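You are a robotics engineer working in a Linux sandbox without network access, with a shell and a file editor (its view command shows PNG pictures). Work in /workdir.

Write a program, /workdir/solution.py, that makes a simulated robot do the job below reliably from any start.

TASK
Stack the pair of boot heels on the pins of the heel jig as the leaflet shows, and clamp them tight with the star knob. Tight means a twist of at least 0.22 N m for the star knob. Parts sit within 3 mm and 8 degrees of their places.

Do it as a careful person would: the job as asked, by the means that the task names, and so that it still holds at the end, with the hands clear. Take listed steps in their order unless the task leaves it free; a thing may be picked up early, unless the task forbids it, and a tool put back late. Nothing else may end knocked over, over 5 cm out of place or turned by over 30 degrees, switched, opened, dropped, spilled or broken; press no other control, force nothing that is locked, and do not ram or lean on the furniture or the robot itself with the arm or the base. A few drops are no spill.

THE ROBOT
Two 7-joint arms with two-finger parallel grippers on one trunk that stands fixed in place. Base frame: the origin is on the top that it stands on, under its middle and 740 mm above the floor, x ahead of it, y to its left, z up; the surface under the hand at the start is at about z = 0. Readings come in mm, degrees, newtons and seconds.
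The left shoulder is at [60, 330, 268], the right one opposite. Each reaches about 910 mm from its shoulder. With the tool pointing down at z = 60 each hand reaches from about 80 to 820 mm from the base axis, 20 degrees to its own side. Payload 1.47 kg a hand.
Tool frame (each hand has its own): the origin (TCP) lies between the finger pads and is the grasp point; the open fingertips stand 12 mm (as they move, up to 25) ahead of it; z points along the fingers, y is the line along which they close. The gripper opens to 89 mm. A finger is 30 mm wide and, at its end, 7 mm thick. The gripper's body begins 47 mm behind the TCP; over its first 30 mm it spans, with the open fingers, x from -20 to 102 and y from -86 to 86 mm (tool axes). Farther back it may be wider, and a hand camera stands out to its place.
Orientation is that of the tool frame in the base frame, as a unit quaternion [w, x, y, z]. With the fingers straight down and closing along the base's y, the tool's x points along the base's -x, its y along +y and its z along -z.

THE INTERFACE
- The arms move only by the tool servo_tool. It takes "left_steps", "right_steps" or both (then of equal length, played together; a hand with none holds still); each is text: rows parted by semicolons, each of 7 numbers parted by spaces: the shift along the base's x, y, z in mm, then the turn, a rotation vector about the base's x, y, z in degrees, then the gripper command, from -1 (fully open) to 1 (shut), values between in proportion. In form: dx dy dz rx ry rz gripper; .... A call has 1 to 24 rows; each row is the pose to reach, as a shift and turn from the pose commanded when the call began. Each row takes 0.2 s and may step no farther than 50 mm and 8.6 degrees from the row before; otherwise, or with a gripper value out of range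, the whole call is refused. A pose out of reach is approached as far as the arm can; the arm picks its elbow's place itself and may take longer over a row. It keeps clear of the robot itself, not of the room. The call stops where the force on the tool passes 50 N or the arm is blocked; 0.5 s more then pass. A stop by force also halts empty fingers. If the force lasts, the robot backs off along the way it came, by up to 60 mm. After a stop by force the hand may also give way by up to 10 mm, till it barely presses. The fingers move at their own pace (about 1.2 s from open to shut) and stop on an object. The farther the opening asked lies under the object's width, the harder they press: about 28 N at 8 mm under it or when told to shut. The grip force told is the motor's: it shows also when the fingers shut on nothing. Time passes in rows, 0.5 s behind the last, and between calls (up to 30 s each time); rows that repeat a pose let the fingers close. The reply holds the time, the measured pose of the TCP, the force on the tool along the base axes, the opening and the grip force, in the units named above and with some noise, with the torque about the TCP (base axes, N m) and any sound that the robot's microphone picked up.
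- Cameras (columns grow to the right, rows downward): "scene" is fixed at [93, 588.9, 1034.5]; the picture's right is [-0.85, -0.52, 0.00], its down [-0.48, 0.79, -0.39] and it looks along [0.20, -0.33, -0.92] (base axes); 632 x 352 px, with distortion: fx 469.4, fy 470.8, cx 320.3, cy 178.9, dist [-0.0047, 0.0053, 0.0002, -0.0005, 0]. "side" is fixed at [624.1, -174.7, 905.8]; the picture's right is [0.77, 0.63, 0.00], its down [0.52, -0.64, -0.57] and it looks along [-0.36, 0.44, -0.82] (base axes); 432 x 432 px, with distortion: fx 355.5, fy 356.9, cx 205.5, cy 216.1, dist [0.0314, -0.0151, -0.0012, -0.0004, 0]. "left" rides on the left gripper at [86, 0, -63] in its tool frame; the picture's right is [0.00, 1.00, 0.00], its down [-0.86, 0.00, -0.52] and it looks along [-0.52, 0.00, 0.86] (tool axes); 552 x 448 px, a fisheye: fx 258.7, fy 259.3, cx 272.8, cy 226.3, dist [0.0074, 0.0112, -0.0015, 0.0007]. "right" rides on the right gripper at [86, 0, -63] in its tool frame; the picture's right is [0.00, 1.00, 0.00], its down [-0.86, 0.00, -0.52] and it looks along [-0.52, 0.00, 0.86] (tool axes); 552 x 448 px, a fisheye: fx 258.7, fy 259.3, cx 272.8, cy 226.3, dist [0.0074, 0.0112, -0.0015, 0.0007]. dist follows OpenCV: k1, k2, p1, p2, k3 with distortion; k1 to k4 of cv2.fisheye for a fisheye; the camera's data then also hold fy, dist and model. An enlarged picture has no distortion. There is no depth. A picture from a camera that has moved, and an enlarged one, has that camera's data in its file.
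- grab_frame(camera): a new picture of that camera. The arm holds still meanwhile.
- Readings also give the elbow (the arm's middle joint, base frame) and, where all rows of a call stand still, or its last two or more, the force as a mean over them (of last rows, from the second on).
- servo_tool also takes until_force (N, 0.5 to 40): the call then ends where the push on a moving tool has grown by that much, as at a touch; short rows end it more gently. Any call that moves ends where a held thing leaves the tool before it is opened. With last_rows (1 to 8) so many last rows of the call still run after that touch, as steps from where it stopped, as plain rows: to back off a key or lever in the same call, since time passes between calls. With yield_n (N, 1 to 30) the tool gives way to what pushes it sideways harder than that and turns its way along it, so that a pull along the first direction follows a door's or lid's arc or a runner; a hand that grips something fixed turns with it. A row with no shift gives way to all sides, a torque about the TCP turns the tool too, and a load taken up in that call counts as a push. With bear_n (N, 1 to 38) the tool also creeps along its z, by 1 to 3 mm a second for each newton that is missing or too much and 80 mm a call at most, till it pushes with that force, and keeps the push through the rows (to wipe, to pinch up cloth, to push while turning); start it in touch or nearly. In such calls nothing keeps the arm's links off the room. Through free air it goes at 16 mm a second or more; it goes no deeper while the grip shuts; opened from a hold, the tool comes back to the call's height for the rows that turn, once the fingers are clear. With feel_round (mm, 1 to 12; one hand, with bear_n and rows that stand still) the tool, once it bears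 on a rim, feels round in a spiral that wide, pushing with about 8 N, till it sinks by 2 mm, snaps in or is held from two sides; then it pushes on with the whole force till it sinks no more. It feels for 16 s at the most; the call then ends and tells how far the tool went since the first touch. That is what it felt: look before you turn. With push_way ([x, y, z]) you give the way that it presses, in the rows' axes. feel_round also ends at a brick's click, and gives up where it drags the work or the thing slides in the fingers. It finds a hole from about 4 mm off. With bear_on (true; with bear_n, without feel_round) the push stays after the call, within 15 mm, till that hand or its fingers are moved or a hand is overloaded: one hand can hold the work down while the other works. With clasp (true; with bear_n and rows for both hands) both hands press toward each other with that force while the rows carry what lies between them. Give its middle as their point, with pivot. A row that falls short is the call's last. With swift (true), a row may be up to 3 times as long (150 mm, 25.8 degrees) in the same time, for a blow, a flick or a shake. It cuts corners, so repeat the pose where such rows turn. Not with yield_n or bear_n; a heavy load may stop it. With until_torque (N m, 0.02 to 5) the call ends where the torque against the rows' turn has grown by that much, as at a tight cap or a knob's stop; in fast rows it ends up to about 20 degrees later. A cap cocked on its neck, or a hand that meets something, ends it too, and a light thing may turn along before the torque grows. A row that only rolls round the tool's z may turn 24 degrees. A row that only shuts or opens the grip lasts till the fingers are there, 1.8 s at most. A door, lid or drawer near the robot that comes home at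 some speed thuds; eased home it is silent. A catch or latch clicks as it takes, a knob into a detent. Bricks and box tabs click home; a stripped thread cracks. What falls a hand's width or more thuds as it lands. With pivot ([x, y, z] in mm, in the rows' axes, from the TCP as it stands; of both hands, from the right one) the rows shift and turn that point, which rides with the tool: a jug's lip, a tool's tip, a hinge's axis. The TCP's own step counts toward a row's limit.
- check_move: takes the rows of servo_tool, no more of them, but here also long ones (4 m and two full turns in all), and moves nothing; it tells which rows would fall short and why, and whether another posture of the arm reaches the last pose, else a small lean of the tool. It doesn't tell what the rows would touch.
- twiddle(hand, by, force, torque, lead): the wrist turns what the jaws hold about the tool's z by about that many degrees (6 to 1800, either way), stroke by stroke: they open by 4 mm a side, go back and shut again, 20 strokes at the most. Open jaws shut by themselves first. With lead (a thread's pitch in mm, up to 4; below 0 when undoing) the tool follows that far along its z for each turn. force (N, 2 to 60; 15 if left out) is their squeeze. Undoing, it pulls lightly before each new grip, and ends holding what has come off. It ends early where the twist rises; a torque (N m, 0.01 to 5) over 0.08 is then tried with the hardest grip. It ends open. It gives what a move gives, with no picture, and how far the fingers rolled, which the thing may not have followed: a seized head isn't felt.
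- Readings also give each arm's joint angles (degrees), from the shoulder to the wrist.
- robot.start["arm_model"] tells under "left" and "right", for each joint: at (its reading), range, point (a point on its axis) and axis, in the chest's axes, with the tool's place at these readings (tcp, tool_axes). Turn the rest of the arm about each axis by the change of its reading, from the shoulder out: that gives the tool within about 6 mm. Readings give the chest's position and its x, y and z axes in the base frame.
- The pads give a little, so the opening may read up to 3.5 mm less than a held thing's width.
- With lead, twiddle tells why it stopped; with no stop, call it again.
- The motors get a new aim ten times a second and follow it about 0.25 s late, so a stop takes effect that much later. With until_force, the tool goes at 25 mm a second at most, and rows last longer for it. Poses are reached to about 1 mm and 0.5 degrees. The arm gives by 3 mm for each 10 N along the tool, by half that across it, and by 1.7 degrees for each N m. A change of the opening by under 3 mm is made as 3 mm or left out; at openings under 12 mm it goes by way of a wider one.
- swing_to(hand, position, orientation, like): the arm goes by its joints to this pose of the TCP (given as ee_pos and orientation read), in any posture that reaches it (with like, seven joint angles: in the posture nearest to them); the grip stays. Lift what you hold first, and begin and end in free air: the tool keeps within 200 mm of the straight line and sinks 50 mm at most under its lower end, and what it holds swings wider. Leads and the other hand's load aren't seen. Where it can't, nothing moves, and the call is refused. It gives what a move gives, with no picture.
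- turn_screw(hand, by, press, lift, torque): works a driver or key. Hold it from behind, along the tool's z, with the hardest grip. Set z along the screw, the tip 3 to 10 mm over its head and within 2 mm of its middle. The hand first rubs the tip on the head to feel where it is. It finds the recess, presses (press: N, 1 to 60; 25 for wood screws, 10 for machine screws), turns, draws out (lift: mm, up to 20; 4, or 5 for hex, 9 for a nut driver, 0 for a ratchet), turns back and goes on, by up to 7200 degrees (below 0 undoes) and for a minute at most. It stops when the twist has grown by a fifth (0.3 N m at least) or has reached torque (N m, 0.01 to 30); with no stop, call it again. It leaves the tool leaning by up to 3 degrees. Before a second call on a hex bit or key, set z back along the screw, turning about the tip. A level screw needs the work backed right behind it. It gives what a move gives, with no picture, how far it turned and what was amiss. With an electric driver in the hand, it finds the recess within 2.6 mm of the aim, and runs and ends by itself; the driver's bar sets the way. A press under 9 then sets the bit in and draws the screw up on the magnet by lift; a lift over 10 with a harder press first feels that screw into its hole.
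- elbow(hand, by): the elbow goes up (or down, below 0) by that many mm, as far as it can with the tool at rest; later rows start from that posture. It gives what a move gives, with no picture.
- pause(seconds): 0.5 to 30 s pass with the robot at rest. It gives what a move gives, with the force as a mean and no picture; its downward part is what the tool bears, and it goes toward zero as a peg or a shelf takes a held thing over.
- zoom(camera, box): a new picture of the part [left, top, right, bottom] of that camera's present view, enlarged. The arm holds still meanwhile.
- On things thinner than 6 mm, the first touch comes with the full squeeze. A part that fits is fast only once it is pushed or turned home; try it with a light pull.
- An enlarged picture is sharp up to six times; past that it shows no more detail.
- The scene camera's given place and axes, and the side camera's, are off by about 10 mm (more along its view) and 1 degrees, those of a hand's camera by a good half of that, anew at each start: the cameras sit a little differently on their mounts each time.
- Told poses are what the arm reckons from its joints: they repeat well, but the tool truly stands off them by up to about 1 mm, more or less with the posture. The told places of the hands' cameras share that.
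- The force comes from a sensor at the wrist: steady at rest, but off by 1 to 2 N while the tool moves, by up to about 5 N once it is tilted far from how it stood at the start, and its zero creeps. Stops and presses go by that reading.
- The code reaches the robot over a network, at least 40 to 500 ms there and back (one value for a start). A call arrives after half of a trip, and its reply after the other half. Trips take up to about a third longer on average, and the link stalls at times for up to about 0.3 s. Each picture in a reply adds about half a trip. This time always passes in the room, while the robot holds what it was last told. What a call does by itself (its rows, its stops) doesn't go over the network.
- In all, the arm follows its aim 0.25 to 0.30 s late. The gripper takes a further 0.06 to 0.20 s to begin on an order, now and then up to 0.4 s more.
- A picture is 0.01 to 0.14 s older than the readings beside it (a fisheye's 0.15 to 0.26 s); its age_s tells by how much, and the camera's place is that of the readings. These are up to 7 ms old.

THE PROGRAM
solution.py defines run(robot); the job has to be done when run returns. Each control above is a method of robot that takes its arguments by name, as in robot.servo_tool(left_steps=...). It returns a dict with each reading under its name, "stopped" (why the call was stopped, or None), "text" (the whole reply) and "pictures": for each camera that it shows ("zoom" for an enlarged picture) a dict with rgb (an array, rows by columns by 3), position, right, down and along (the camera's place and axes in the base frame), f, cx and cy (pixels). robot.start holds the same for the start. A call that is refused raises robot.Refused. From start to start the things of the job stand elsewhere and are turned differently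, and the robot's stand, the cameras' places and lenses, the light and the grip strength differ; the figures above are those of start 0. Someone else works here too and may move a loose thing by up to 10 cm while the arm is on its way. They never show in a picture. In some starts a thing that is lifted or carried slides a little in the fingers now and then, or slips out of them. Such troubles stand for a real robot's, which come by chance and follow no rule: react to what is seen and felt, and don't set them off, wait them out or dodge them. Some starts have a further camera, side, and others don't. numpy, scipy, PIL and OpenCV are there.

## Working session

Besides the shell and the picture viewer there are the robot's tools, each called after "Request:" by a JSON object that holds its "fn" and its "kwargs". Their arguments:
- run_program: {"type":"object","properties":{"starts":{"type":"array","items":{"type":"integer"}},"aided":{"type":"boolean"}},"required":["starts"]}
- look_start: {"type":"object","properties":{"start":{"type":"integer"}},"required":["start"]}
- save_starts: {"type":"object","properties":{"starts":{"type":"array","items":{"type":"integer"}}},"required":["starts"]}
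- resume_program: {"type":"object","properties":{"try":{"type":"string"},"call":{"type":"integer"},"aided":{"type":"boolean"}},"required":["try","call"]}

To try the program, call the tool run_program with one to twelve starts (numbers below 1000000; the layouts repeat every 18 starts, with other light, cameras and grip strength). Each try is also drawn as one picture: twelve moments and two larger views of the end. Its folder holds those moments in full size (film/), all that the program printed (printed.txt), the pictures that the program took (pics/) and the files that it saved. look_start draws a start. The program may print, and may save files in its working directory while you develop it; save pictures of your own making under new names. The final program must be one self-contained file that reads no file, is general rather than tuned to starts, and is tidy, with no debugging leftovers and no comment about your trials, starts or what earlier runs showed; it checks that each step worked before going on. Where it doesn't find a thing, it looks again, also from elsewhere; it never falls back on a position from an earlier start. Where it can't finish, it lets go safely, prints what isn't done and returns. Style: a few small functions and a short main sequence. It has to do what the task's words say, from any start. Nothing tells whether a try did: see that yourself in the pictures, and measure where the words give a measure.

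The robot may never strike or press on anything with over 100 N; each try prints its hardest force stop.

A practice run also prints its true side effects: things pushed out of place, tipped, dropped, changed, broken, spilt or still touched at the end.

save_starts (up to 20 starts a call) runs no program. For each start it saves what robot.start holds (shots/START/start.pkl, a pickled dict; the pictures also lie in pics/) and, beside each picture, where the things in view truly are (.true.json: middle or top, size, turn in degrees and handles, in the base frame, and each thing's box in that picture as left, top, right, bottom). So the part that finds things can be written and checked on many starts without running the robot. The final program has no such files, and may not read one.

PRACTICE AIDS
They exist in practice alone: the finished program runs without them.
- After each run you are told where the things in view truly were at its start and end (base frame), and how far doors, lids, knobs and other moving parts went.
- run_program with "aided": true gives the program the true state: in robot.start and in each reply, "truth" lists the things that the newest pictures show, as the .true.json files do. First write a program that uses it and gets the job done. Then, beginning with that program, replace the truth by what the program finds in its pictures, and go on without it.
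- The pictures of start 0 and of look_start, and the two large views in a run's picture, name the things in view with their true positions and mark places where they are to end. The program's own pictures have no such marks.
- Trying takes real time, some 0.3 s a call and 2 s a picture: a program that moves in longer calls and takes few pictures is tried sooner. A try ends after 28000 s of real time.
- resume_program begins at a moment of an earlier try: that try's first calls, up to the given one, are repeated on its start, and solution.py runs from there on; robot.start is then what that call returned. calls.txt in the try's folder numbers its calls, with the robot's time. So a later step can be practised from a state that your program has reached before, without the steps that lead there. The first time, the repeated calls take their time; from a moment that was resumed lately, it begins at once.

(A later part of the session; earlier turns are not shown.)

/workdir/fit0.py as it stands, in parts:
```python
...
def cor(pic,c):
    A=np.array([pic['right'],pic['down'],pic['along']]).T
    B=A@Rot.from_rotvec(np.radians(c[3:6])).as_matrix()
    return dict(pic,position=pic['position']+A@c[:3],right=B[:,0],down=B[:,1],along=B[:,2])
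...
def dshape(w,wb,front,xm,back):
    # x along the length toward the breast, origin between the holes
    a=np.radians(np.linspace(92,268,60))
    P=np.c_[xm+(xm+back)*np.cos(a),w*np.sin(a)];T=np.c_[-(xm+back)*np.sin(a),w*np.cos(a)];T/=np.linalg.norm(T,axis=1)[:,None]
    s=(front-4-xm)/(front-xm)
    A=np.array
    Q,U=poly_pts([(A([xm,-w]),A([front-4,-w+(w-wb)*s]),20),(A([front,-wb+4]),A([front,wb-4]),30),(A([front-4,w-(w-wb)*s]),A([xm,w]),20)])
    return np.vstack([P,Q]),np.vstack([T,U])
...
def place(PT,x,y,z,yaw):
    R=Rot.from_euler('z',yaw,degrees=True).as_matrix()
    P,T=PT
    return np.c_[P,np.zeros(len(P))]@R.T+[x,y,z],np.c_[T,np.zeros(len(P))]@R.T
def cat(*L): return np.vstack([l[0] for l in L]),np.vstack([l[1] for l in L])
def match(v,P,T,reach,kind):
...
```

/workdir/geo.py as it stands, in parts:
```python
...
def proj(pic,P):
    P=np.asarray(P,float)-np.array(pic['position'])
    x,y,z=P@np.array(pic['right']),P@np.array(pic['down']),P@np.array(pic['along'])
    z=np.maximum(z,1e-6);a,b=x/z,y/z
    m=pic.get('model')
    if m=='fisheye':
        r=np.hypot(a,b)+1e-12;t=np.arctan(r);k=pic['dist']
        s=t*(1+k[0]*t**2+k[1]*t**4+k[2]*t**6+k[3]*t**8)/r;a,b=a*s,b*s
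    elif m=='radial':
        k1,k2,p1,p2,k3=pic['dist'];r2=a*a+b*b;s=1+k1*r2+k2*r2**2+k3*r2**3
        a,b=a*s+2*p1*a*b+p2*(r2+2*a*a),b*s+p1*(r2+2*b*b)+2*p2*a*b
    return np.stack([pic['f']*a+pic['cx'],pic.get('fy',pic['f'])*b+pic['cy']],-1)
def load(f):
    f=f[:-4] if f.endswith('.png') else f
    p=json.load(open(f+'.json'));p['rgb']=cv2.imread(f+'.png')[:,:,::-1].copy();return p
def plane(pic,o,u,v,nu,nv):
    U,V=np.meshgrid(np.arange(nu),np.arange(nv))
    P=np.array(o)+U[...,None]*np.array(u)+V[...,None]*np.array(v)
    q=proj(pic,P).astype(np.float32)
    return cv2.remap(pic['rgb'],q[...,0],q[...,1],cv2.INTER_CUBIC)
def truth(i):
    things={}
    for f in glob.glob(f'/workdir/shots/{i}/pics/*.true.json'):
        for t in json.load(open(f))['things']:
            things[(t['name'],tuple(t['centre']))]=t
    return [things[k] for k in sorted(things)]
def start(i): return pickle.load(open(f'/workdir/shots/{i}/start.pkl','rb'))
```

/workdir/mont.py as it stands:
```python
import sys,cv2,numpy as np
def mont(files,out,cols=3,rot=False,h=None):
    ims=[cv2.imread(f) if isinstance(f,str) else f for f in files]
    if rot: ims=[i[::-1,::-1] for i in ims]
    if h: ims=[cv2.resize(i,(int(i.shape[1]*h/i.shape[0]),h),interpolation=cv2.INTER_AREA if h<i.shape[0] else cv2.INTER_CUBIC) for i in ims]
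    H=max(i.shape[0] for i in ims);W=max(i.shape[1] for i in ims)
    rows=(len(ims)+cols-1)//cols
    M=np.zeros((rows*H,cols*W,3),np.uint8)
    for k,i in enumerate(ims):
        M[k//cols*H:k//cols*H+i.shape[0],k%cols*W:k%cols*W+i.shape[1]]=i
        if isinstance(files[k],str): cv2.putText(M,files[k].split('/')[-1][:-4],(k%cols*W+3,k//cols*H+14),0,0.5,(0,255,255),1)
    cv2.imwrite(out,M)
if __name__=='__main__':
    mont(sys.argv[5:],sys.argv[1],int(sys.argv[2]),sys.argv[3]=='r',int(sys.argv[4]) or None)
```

Request:
{"fn": "run_program", "kwargs": {"starts": [3]}}

```text
start 3: the program crashed; ended at 5 s after 2 calls; force stops 0; side effects: none; picture: runs/004_start3/film.png
truly, at the start (base frame, mm): rubber top piece middle [340.0, 322.0, 25.0], turned -71.0 degrees; rubber top piece middle [196.0, -300.0, 25.0], turned -89.0 degrees; dark leather lift middle [289.0, 203.0, 24.0], turned -65.0 degrees; dark leather lift middle [200.0, -208.0, 24.0], turned -92.0 degrees; pale leather lift middle [254.0, 288.0, 24.0], turned -68.0 degrees; pale leather lift middle [288.0, -304.0, 24.0], turned -92.0 degrees; fibre seat lift middle [374.0, 237.0, 24.0], turned -68.0 degrees; fibre seat lift middle [291.0, -212.0, 24.0], turned -95.0 degrees; press plate middle [421.0, 41.0, 18.0], turned -86.0 degrees; brass spacer middle [434.0, -108.0, 5.0], turned 105.0 degrees; star knob middle [386.0, -171.0, 14.0], turned 179.0 degrees; heel leaflet middle [581.0, 39.0, 133.0], turned -88.0 degrees; wooden block middle [421.0, 41.0, 7.0], turned -86.0 degrees; lift board middle [314.0, 262.0, 11.0], turned -68.0 degrees
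truly, at the end (base frame, mm): rubber top piece middle [340.0, 322.0, 25.0], turned -71.0 degrees; rubber top piece middle [196.0, -300.0, 25.0], turned -89.0 degrees; dark leather lift middle [289.0, 203.0, 24.0], turned -65.0 degrees; dark leather lift middle [200.0, -208.0, 24.0], turned -92.0 degrees; pale leather lift middle [254.0, 288.0, 24.0], turned -68.0 degrees; pale leather lift middle [288.0, -304.0, 24.0], turned -92.0 degrees; fibre seat lift middle [374.0, 237.0, 24.0], turned -68.0 degrees; fibre seat lift middle [291.0, -212.0, 24.0], turned -95.0 degrees; press plate middle [421.0, 41.0, 18.0], turned -86.0 degrees; brass spacer middle [434.0, -108.0, 5.0], turned 105.0 degrees; star knob middle [386.0, -171.0, 14.0], turned 179.0 degrees; lift board middle [314.0, 262.0, 11.0], turned -68.0 degrees; wooden block middle [421.0, 41.0, 7.0], turned -86.0 degrees; heel leaflet middle [581.0, 39.0, 133.0], turned -88.0 degrees
Traceback (most recent call last):
  File "solution.py", line 90, in run
    a.go(P,R,g=-0.26,hold=6);sync(a,a.out);print(a.p,a.out['stopped'])
    ~~~~^^^^^^^^^^^^^^^^^^^^
  File "solution.py", line 42, in go
    assert n+hold<=24
           ^^^^^^^^^^
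AssertionError
```

```bash
cd /workdir; sed -i 's/^    x=-v$/    x=v/' solution.py
```

```text
(no output)
```

Request:
{"fn": "run_program", "kwargs": {"starts": [3], "aided": true}}

```text
start 3: the program ran to its end; ended at 37 s after 47 calls; force stops 0; side effects: none; picture: runs/005_start3/film.png
truly, at the start (base frame, mm): rubber top piece middle [340.0, 322.0, 25.0], turned -71.0 degrees; rubber top piece middle [196.0, -300.0, 25.0], turned -89.0 degrees; dark leather lift middle [289.0, 203.0, 24.0], turned -65.0 degrees; dark leather lift middle [200.0, -208.0, 24.0], turned -92.0 degrees; pale leather lift middle [254.0, 288.0, 24.0], turned -68.0 degrees; pale leather lift middle [288.0, -304.0, 24.0], turned -92.0 degrees; fibre seat lift middle [374.0, 237.0, 24.0], turned -68.0 degrees; fibre seat lift middle [291.0, -212.0, 24.0], turned -95.0 degrees; press plate middle [421.0, 41.0, 18.0], turned -86.0 degrees; brass spacer middle [434.0, -108.0, 5.0], turned 105.0 degrees; star knob middle [386.0, -171.0, 14.0], turned 179.0 degrees; heel leaflet middle [581.0, 39.0, 133.0], turned -88.0 degrees; wooden block middle [421.0, 41.0, 7.0], turned -86.0 degrees; lift board middle [314.0, 262.0, 11.0], turned -68.0 degrees
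truly, at the end (base frame, mm): rubber top piece middle [340.0, 322.0, 25.0], turned -71.0 degrees; rubber top piece middle [196.0, -300.0, 25.0], turned -89.0 degrees; dark leather lift middle [289.0, 203.0, 24.0], turned -65.0 degrees; dark leather lift middle [200.0, -208.0, 24.0], turned -92.0 degrees; pale leather lift middle [254.0, 288.0, 24.0], turned -68.0 degrees; pale leather lift middle [288.0, -304.0, 24.0], turned -92.0 degrees; fibre seat lift middle [374.0, 237.0, 24.0], turned -68.0 degrees; fibre seat lift middle [291.0, -212.0, 24.0], turned -95.0 degrees; press plate middle [421.0, 41.0, 18.0], turned -86.0 degrees; brass spacer middle [434.0, -108.0, 5.0], turned 105.0 degrees; star knob middle [386.0, -171.0, 14.0], turned 179.0 degrees; hook punch middle [315.0, -402.0, 31.0], turned 90.0 degrees; lift board middle [243.0, -256.0, 11.0], turned -92.0 degrees; eyelet die middle [261.0, -402.0, 22.0], turned 90.0 degrees; nylon collar middle [365.0, -402.0, 14.0], turned 90.0 degrees; eyelet punch middle [315.0, -446.0, 31.0], turned 90.0 degrees
shoulder); short by 40.0 mm and 13.0 degrees; no clear posture reaches the last pose from here; it does with the tool turned by [7.0, 13.0, 0.0] degrees about the base axes)
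190 90 right hand would fall short: row 1 (row 1: joint 2, 4 at its end (1 is at the shoulder); short by 39.0 mm and 18.0 degrees; no clear posture reaches the last pose from here; it does with the tool turned by [0.0, 30.0, 0.0] degrees about the base axes)
[ 100.08341812  -44.79386192  -66.16898277  145.11957216  134.76095626
  -65.19711504 -115.08705063] 0.00034132086329247965
[  34.13366886   -9.15273196  -24.24925324  139.7765931   175.
  -48.67858644 -166.52964948] 0.00016936423946158037
[ 34.14509447  -9.14313714 -24.27047277 139.76682669 175.
 -48.68089284 133.46016198] 0.00016007943816564391
[ -26.34632642   -9.69722576   29.90411386  139.81451548 -173.59906178
  -48.78311749  118.98119335] 0.00016114217394330442
time_s: 34.6
left_ee_pos: [384.2, 373.6, 353.8]
left_orientation: [0.001, 0.001, 1.0, 0.0]
left_ft_force: [-0.2, -0.2, 0.2]
left_moment: [0.03, -0.03, 0.0]
left_grip_width: 88.8
left_grasp_force: 0.1
left_joint angles: [-55.5, -37.1, 32.8, 122.6, 19.1, 89.7, 151.5]
left_elbow: [3.0, 197.1, 528.1]
right_ee_pos: [299.6, -300.1, 150.2]
right_orientation: [0.001, 0.866, 0.5, 0.0]
right_ft_force: [0.1, 0.1, 0.0]
right_moment: [-0.02, 0.02, 0.0]
right_grip_width: 56.0
right_grasp_force: 0.0
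right_joint angles: [-28.1, -10.1, 31.5, 140.0, -173.2, -48.8, 118.5]
right_elbow: [66.9, -302.0, 564.2]
chest position: [-0.1, 0.1, 268.1]
chest axes: [[1.0, 0.0, 0.0], [0.0, 1.0, 0.0], [0.0, 0.0, 1.0]]
260 0 every row is in reach
260 30 every row is in reach
260 60 every row is in reach
260 90 every row is in reach
230 0 every row is in reach
230 30 every row is in reach
230 60 every row is in reach
230 90 every row is in reach
200 0 every row is in reach
200 30 every row is in reach
200 60 every row is in reach
200 90 right hand would fall short: row 1 (row 1: the arm would meet the robot's body; short by 11.0 mm and 2.0 degrees; no clear posture reaches the last pose from here; it does with the tool turned by [0.0, 15.0, 0.0] degrees about the base axes)
190 0 every row is in reach
190 30 every row is in reach
190 60 every row is in reach
190 90 right hand would fall short: row 1 (row 1: the arm would meet the robot's body; short by 22.0 mm and 4.0 degrees; no clear posture reaches the last pose from here; it does with the tool turned by [0.0, 30.0, 0.0] degrees about the base axes)
```

```bash
cd /workdir; head -19 runs/005_start3/printed.txt | sed 's/right hand would fall short: row 1 (row 1://; s/no clear posture reaches the last pose from here/NCP/; s/(1 is at the shoulder)//; s/degrees about the base axes//' | cut -c1-170; cat > e5.py <<'EOF'
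from fit0 import *
from mont import mont
L=pickle.load(open('runs/005_start3/log.pkl','rb'))
ims=[]
for k,(v,p,R,w) in enumerate(L):
    u=R[:,1] if k<2 else R[:,0]
    u0=-100 if k<2 else -60
    im=plane(v,p+u*u0-R[:,2]*150,u/3,R[:,2]/3,600,570)[:,:,::-1].copy()
    im=(255*(im/255.)**.6).astype(np.uint8)
    for z in range(-140,40,20): cv2.line(im,(0,(z+150)*3),(600,(z+150)*3),(0,200,0));cv2.putText(im,str(z),(2,(z+150)*3-2),0,.4,(0,255,255))
    for y in range(u0,u0+200,20): cv2.line(im,((y-u0)*3,0),((y-u0)*3,570),(0,200,0));cv2.putText(im,str(y),((y-u0)*3+2,565),0,.4,(0,255,255))
    ims.append(im);print(w)
mont(ims,'v/a.png',3)
EOF
python3 e5.py
```

```text
[250.4  90.  399.6] None
[250.3  89.8 400. ] None
[-7.9, -36.0, 23.0, 160.2, 16.2, 54.4, 1.3]
260 0 every row is in reach
260 -60 every row is in reach
260 60 every row is in reach
260 90 every row is in reach
230 0  joint 4 at its end ; short by 5.0 mm and 0.0 degrees; another posture of the arm reaches the last pose)
230 -60  joint 4 at its end ; short by 4.0 mm and 1.0 degrees; another posture of the arm reaches the last pose)
230 60 every row is in reach
230 90 every row is in reach
200 0  joint 2, 4 at its end ; short by 31.0 mm and 0.0 degrees; another posture of the arm reaches the last pose)
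200 -60  joint 2, 4 at its end ; short by 31.0 mm and 11.0 degrees; NCP; it does with the tool turned by [-14.0, 4.0, 0.0] )
200 60  joint 2, 4 at its end ; short by 31.0 mm and 10.0 degrees; another posture of the arm reaches the last pose)
200 90  joint 2, 4 at its end ; short by 30.0 mm and 14.0 degrees; NCP; it does with the tool turned by [0.0, 15.0, 0.0] )
190 0  joint 2, 4 at its end ; short by 42.0 mm and 0.0 degrees; another posture of the arm reaches the last pose)
190 -60  joint 2, 4 at its end ; short by 40.0 mm and 13.0 degrees; NCP; it does with the tool turned by [-8.0, 13.0, 0.0] )
190 60  joint 2, 4 at its end ; short by 40.0 mm and 13.0 degrees; NCP; it does with the tool turned by [7.0, 13.0, 0.0] )
190 90  joint 2, 4 at its end ; short by 39.0 mm and 18.0 degrees; NCP; it does with the tool turned by [0.0, 30.0, 0.0] )
56.0
88.8
56.0
```

View /workdir/v/a.png

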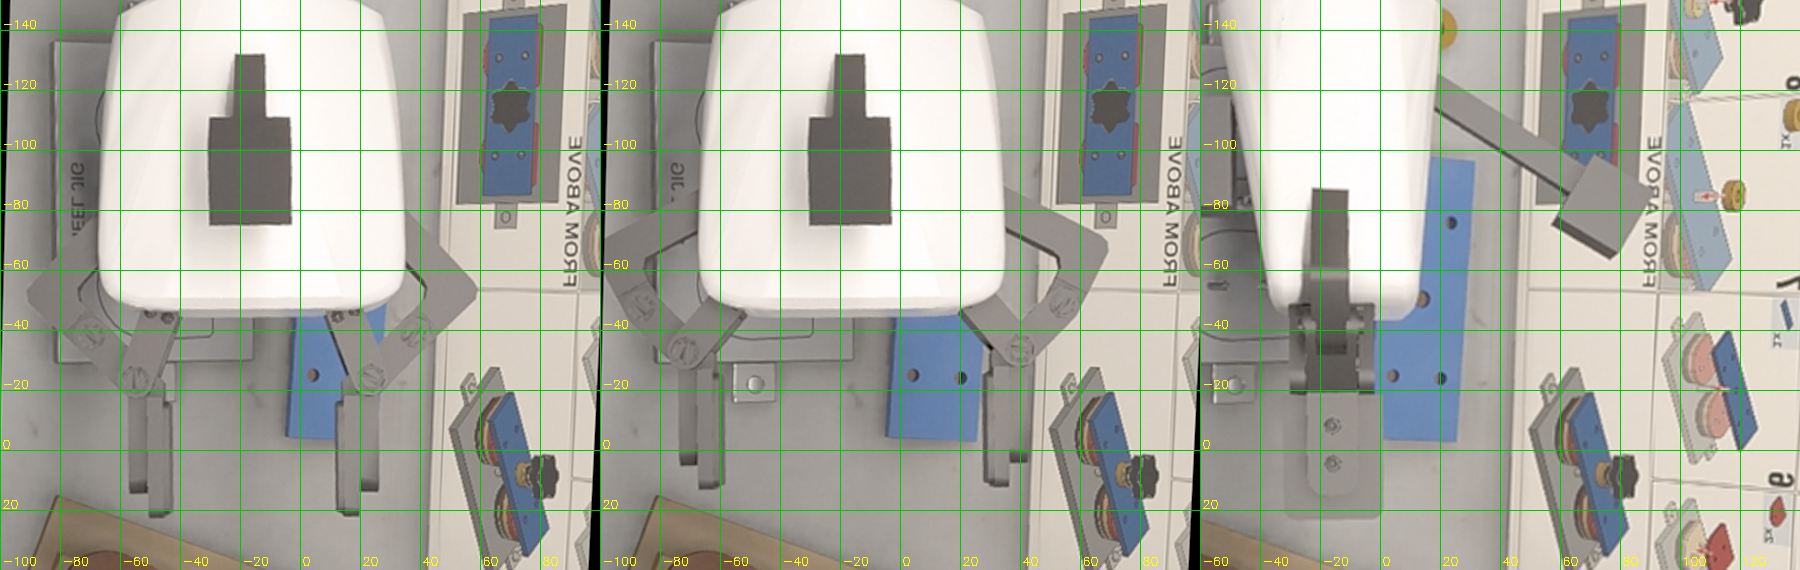

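```bash
cd /workdir; cat > e6.py <<'EOF'
from fit0 import *
from mont import mont
np.set_printoptions(precision=2,suppress=True,linewidth=200)
L=pickle.load(open('runs/003_start3/log.pkl','rb'))
x=np.load('x3.npy')
d=dshape(29.44,28.41,32.5,-1.31,31.06)
def jig(p): return place(cat((d[0]+[0,43],d[1]),(d[0]-[0,43],d[1])),*p)
for k in range(0,24,3):
    out=[]
    for ks in ([k],[k+1,k+2]):
        V=[cor(L[j][2],x) for j in ks];p=x[6:10].copy()
        for reach in (1.5,1):
            M=[match(v,*jig(p),reach,'line') for v in V]
            p=least_squares(lambda p:np.concatenate([((proj(v,jig(p)[0])-q)*n).sum(1)*w for v,(q,n,w) in zip(V,M)]),p,loss='cauchy',f_scale=.15).x
        out.append(p-x[6:10])
    print(k,*out)
C={}
for i in range(18):
    s=start(i)
    for cam in ('right','left'):
        pic=s['pictures'][cam]
        tv=plane(pic,[100,pic['position'][1]-250,0],[4,0,0],[0,4,0],90,125).reshape(-1,3).astype(float)
        tv=tv[tv.sum(1)>30]
        white=np.median(np.log(tv+4),0)
        for t in json.load(open(f'shots/{i}/pics/000_{cam}.true.json'))['things']:
            if t['name'] not in ('rubber top piece','dark leather lift','pale leather lift','fibre seat lift','brass spacer','star knob','press plate'): continue
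            c=np.array(t['centre']);c[2]=t['foot_top_z'][1];b=t['box']
            if b[0]<20 or b[1]<0 or b[2]>530 or b[3]>270: continue
            h=10 if 'spacer' not in t['name'] else 6
            p=np.log(plane(pic,c-[h,h,0],[1,0,0],[0,1,0],2*h,2*h).reshape(-1,3)+4.)-white
            p=np.median(p,0)
            C.setdefault(t['name'],[]).append([p[0]-p[1],p[1]-p[2],p.mean()])
for k,v in C.items():
    print(k,len(v),*[np.percentile(np.array(v)[:,j],[0,10,50,90,100]) for j in range(3)])
ims=[]
for i in (1,5,9,12,14,11):
    s=start(i);ims.append(s['pictures']['side']['rgb'][:,:,::-1])
mont(ims,'v/a.png',3)
EOF
python3 e6.py
```

```text
0 [-0.22 -0.35 -0.27  0.  ] [ 0.09  0.02 -0.08 -0.01]
3 [-0.23 -0.36 -0.29 -0.01] [-0.05 -0.03  0.02  0.03]
6 [-0.24  0.12 -0.31 -0.07] [ 0.04  0.04  0.27 -0.  ]
9 [-0.34  0.14 -0.17 -0.09] [-0.12  0.08  0.16  0.  ]
12 [-0.35  0.48  0.05 -0.1 ] [-0.03  0.3   0.47 -0.03]
15 [ 0.41  0.24 -0.26 -0.08] [ 0.13  0.05 -0.02 -0.1 ]
18 [ 0.4  -0.14 -0.2  -0.07] [ 0.05 -0.05  0.31 -0.02]
21 [ 0.33 -0.08 -0.59 -0.04] [-0.03  0.21 -0.28 -0.01]Traceback (most recent call last):
  File "/workdir/e6.py", line 27, in <module>
    c=np.array(t['centre']);c[2]=t['foot_top_z'][1];b=t['box']
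                                                      ~^^^^^^^
KeyError: 'box'
```

View /workdir/v/a.png

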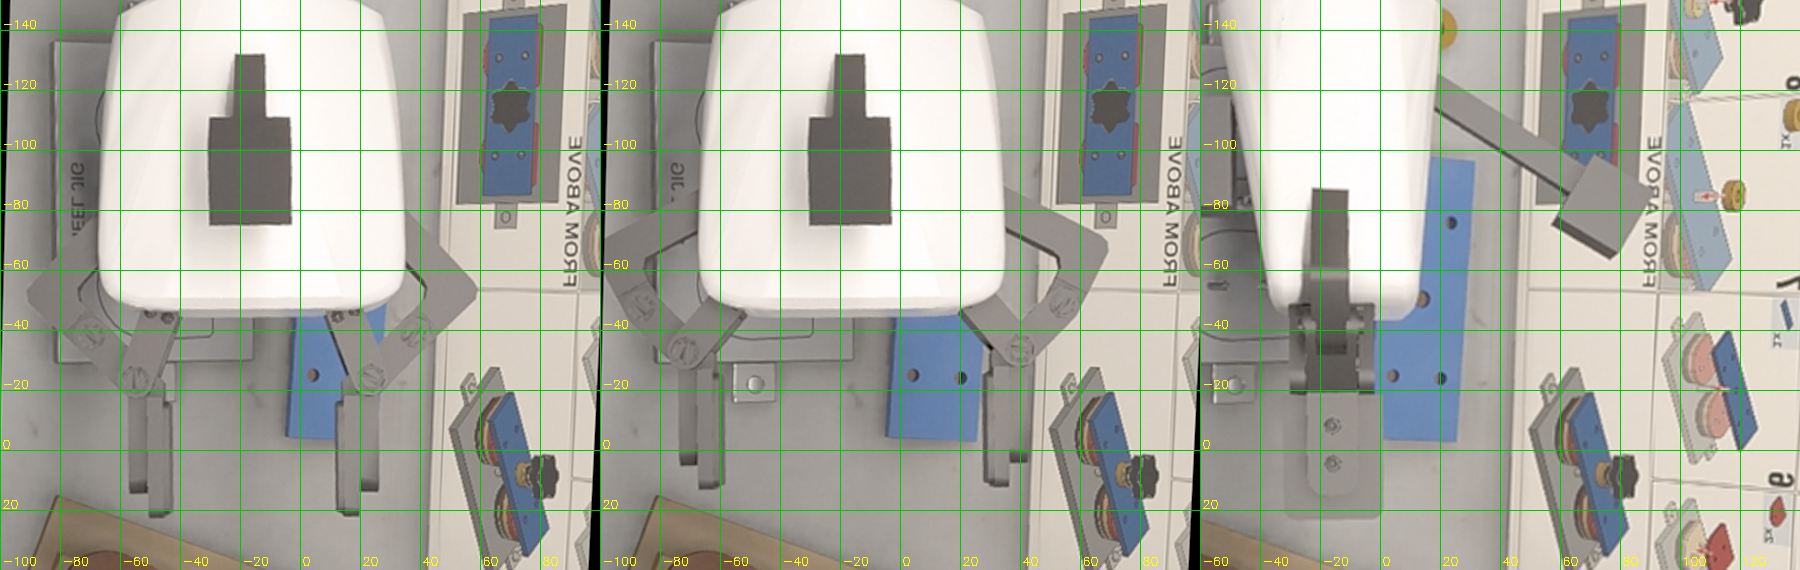

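```bash
cd /workdir; sed -i "s/pic\['f'\]\*a+pic\['cx'\],pic.get('fy',pic\['f'\])\*b+pic\['cy'\]\],-1)/pic['f']*a+pic['cx']-.5,pic.get('fy',pic['f'])*b+pic['cy']-.5],-1)/" geo.py; python3 e2.py; sed -i "s/b=t\['box'\]/b=t.get('box',[0]*4)/" e6.py; python3 e6.py
```

```text
0.6 [-1.74  3.55  1.36  0.22  0.55  0.92] 0.06544832411863566
[[ 315.69   -9.44   12.07    0.09   43.05   29.44   28.4    32.5    -1.33   31.07]
 [ 290.52 -211.26   -5.15   27.98   26.99   31.04   -2.85   30.95   13.99    2.9 ]
 [ 286.94 -302.94   -2.11   27.48   26.46   31.02   -2.77   30.41   13.97    2.9 ]
 [ 198.69 -207.83   -2.17   27.27   26.2    31.04   -2.06   29.94   13.99    2.91]
 [ 195.19 -299.66    0.86   26.49   25.48   31.03   -2.81   29.44   14.      2.89]]
0 [ 0.04 -0.06 -0.16  0.04] [ 0.08  0.01 -0.07 -0.01]
3 [-0.06 -0.12 -0.18  0.02] [-0.06 -0.03  0.03  0.03]
6 [-0.03 -0.1  -0.2  -0.03] [ 0.03  0.03  0.27 -0.01]
9 [-0.17 -0.04 -0.07 -0.05] [-0.12  0.07  0.16 -0.01]
12 [-0.1   0.35  0.36 -0.03] [-0.04  0.31  0.47 -0.02]
15 [ 0.17 -0.01 -0.19 -0.05] [ 0.12  0.05 -0.03 -0.09]
18 [ 0.16  0.09 -0.15 -0.04] [ 0.03 -0.05  0.31 -0.03]
21 [ 0.05  0.03 -0.37  0.01] [-0.04  0.2  -0.27 -0.  ]
dark leather lift 29 [0.32 0.33 0.37 0.41 0.42] [0.19 0.22 0.26 0.31 0.34] [-1.02 -0.91 -0.76 -0.53 -0.49]
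pale leather lift 36 [0.14 0.15 0.17 0.19 0.2 ] [0.28 0.32 0.35 0.37 0.41] [-0.17  0.01  0.1   0.23  0.34]
fibre seat lift 50 [0.86 0.87 0.9  0.92 0.93] [0.09 0.14 0.17 0.2  0.22] [-0.69 -0.64 -0.55 -0.28 -0.22]
press plate 31 [-0.52 -0.5  -0.43 -0.32 -0.29] [-0.51 -0.49 -0.45 -0.37 -0.32] [-0.44 -0.37 -0.24 -0.12  0.02]
brass spacer 19 [-0.03 -0.02  0.2   0.23  0.24] [-0.    0.03  0.81  0.94  1.06] [-0.9  -0.73 -0.42  0.16  0.3 ]
star knob 24 [-0.04 -0.03 -0.01  0.01  0.02] [-0.1  -0.03 -0.01  0.01  0.03] [-1.09 -1.01 -0.81  0.08  0.35]
rubber top piece 41 [-0.03 -0.02  0.    0.02  0.03] [-0.06 -0.03  0.    0.02  0.05] [-1.35 -1.2  -1.09 -0.89 -0.77]
```

View /workdir/v/a.png

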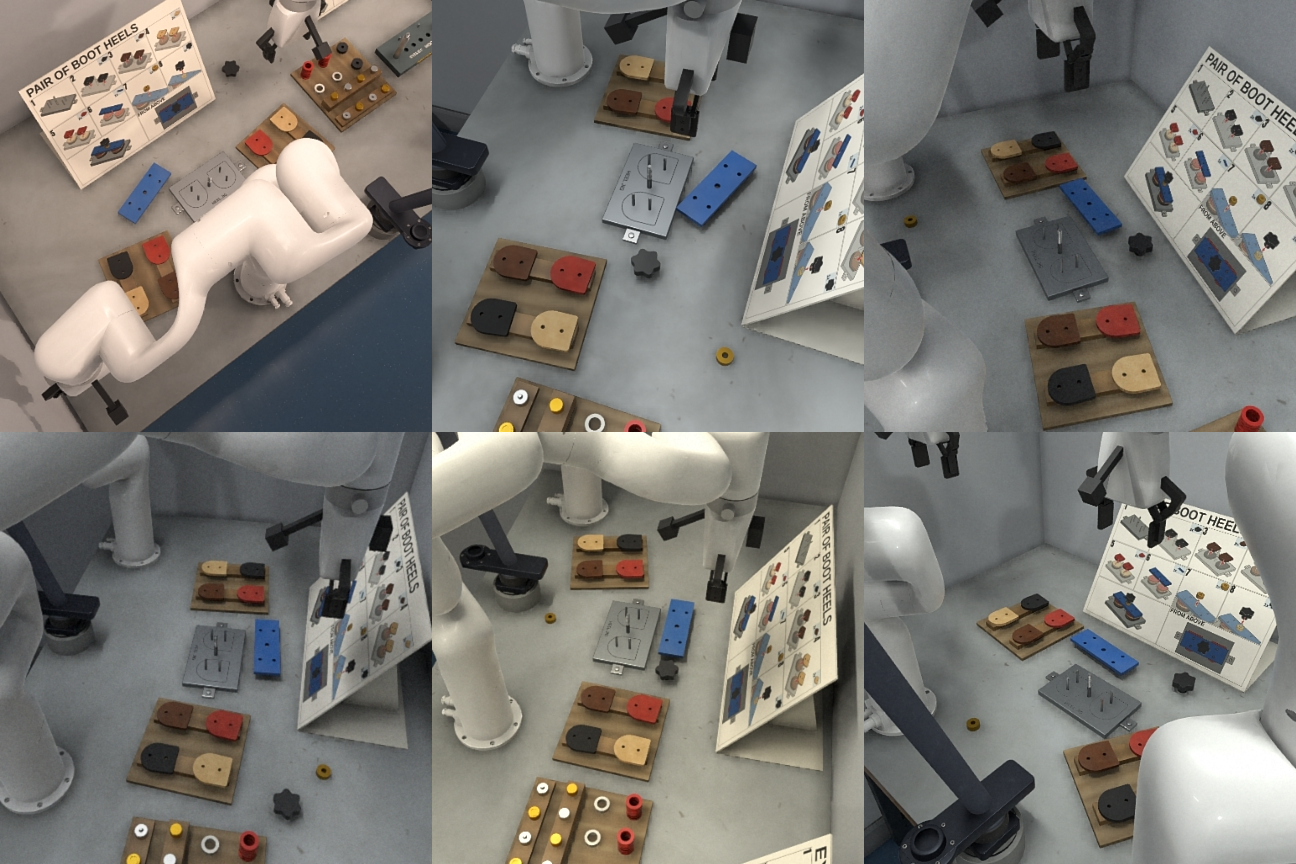

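```bash
cd /workdir; cat > e7.py <<'EOF'
from geo import *
from mont import mont
ims=[]
for i in range(18):
    s=start(i);T=[t for t in truth(i) if t['name']=='heel leaflet']
    c=T[0]['centre'] if T else [620,300,0]
    u=np.array([np.sin(np.radians(31)),0,np.cos(np.radians(31))])
    row=[]
    for cam in ('right','side','scene'):
        row.append(plane(s['pictures'][cam],np.array([c[0]-96,c[1]+220,0])+u*275,[0,-2.2,0],-u*2.2,200,85)[:,:,::-1])
    im=np.hstack(row).copy();cv2.putText(im,str(i),(2,15),0,.5,(0,0,255),2);ims.append(im)
mont(ims,'v/a.png',3)
EOF
python3 e7.py
```

```text
(no output)
```

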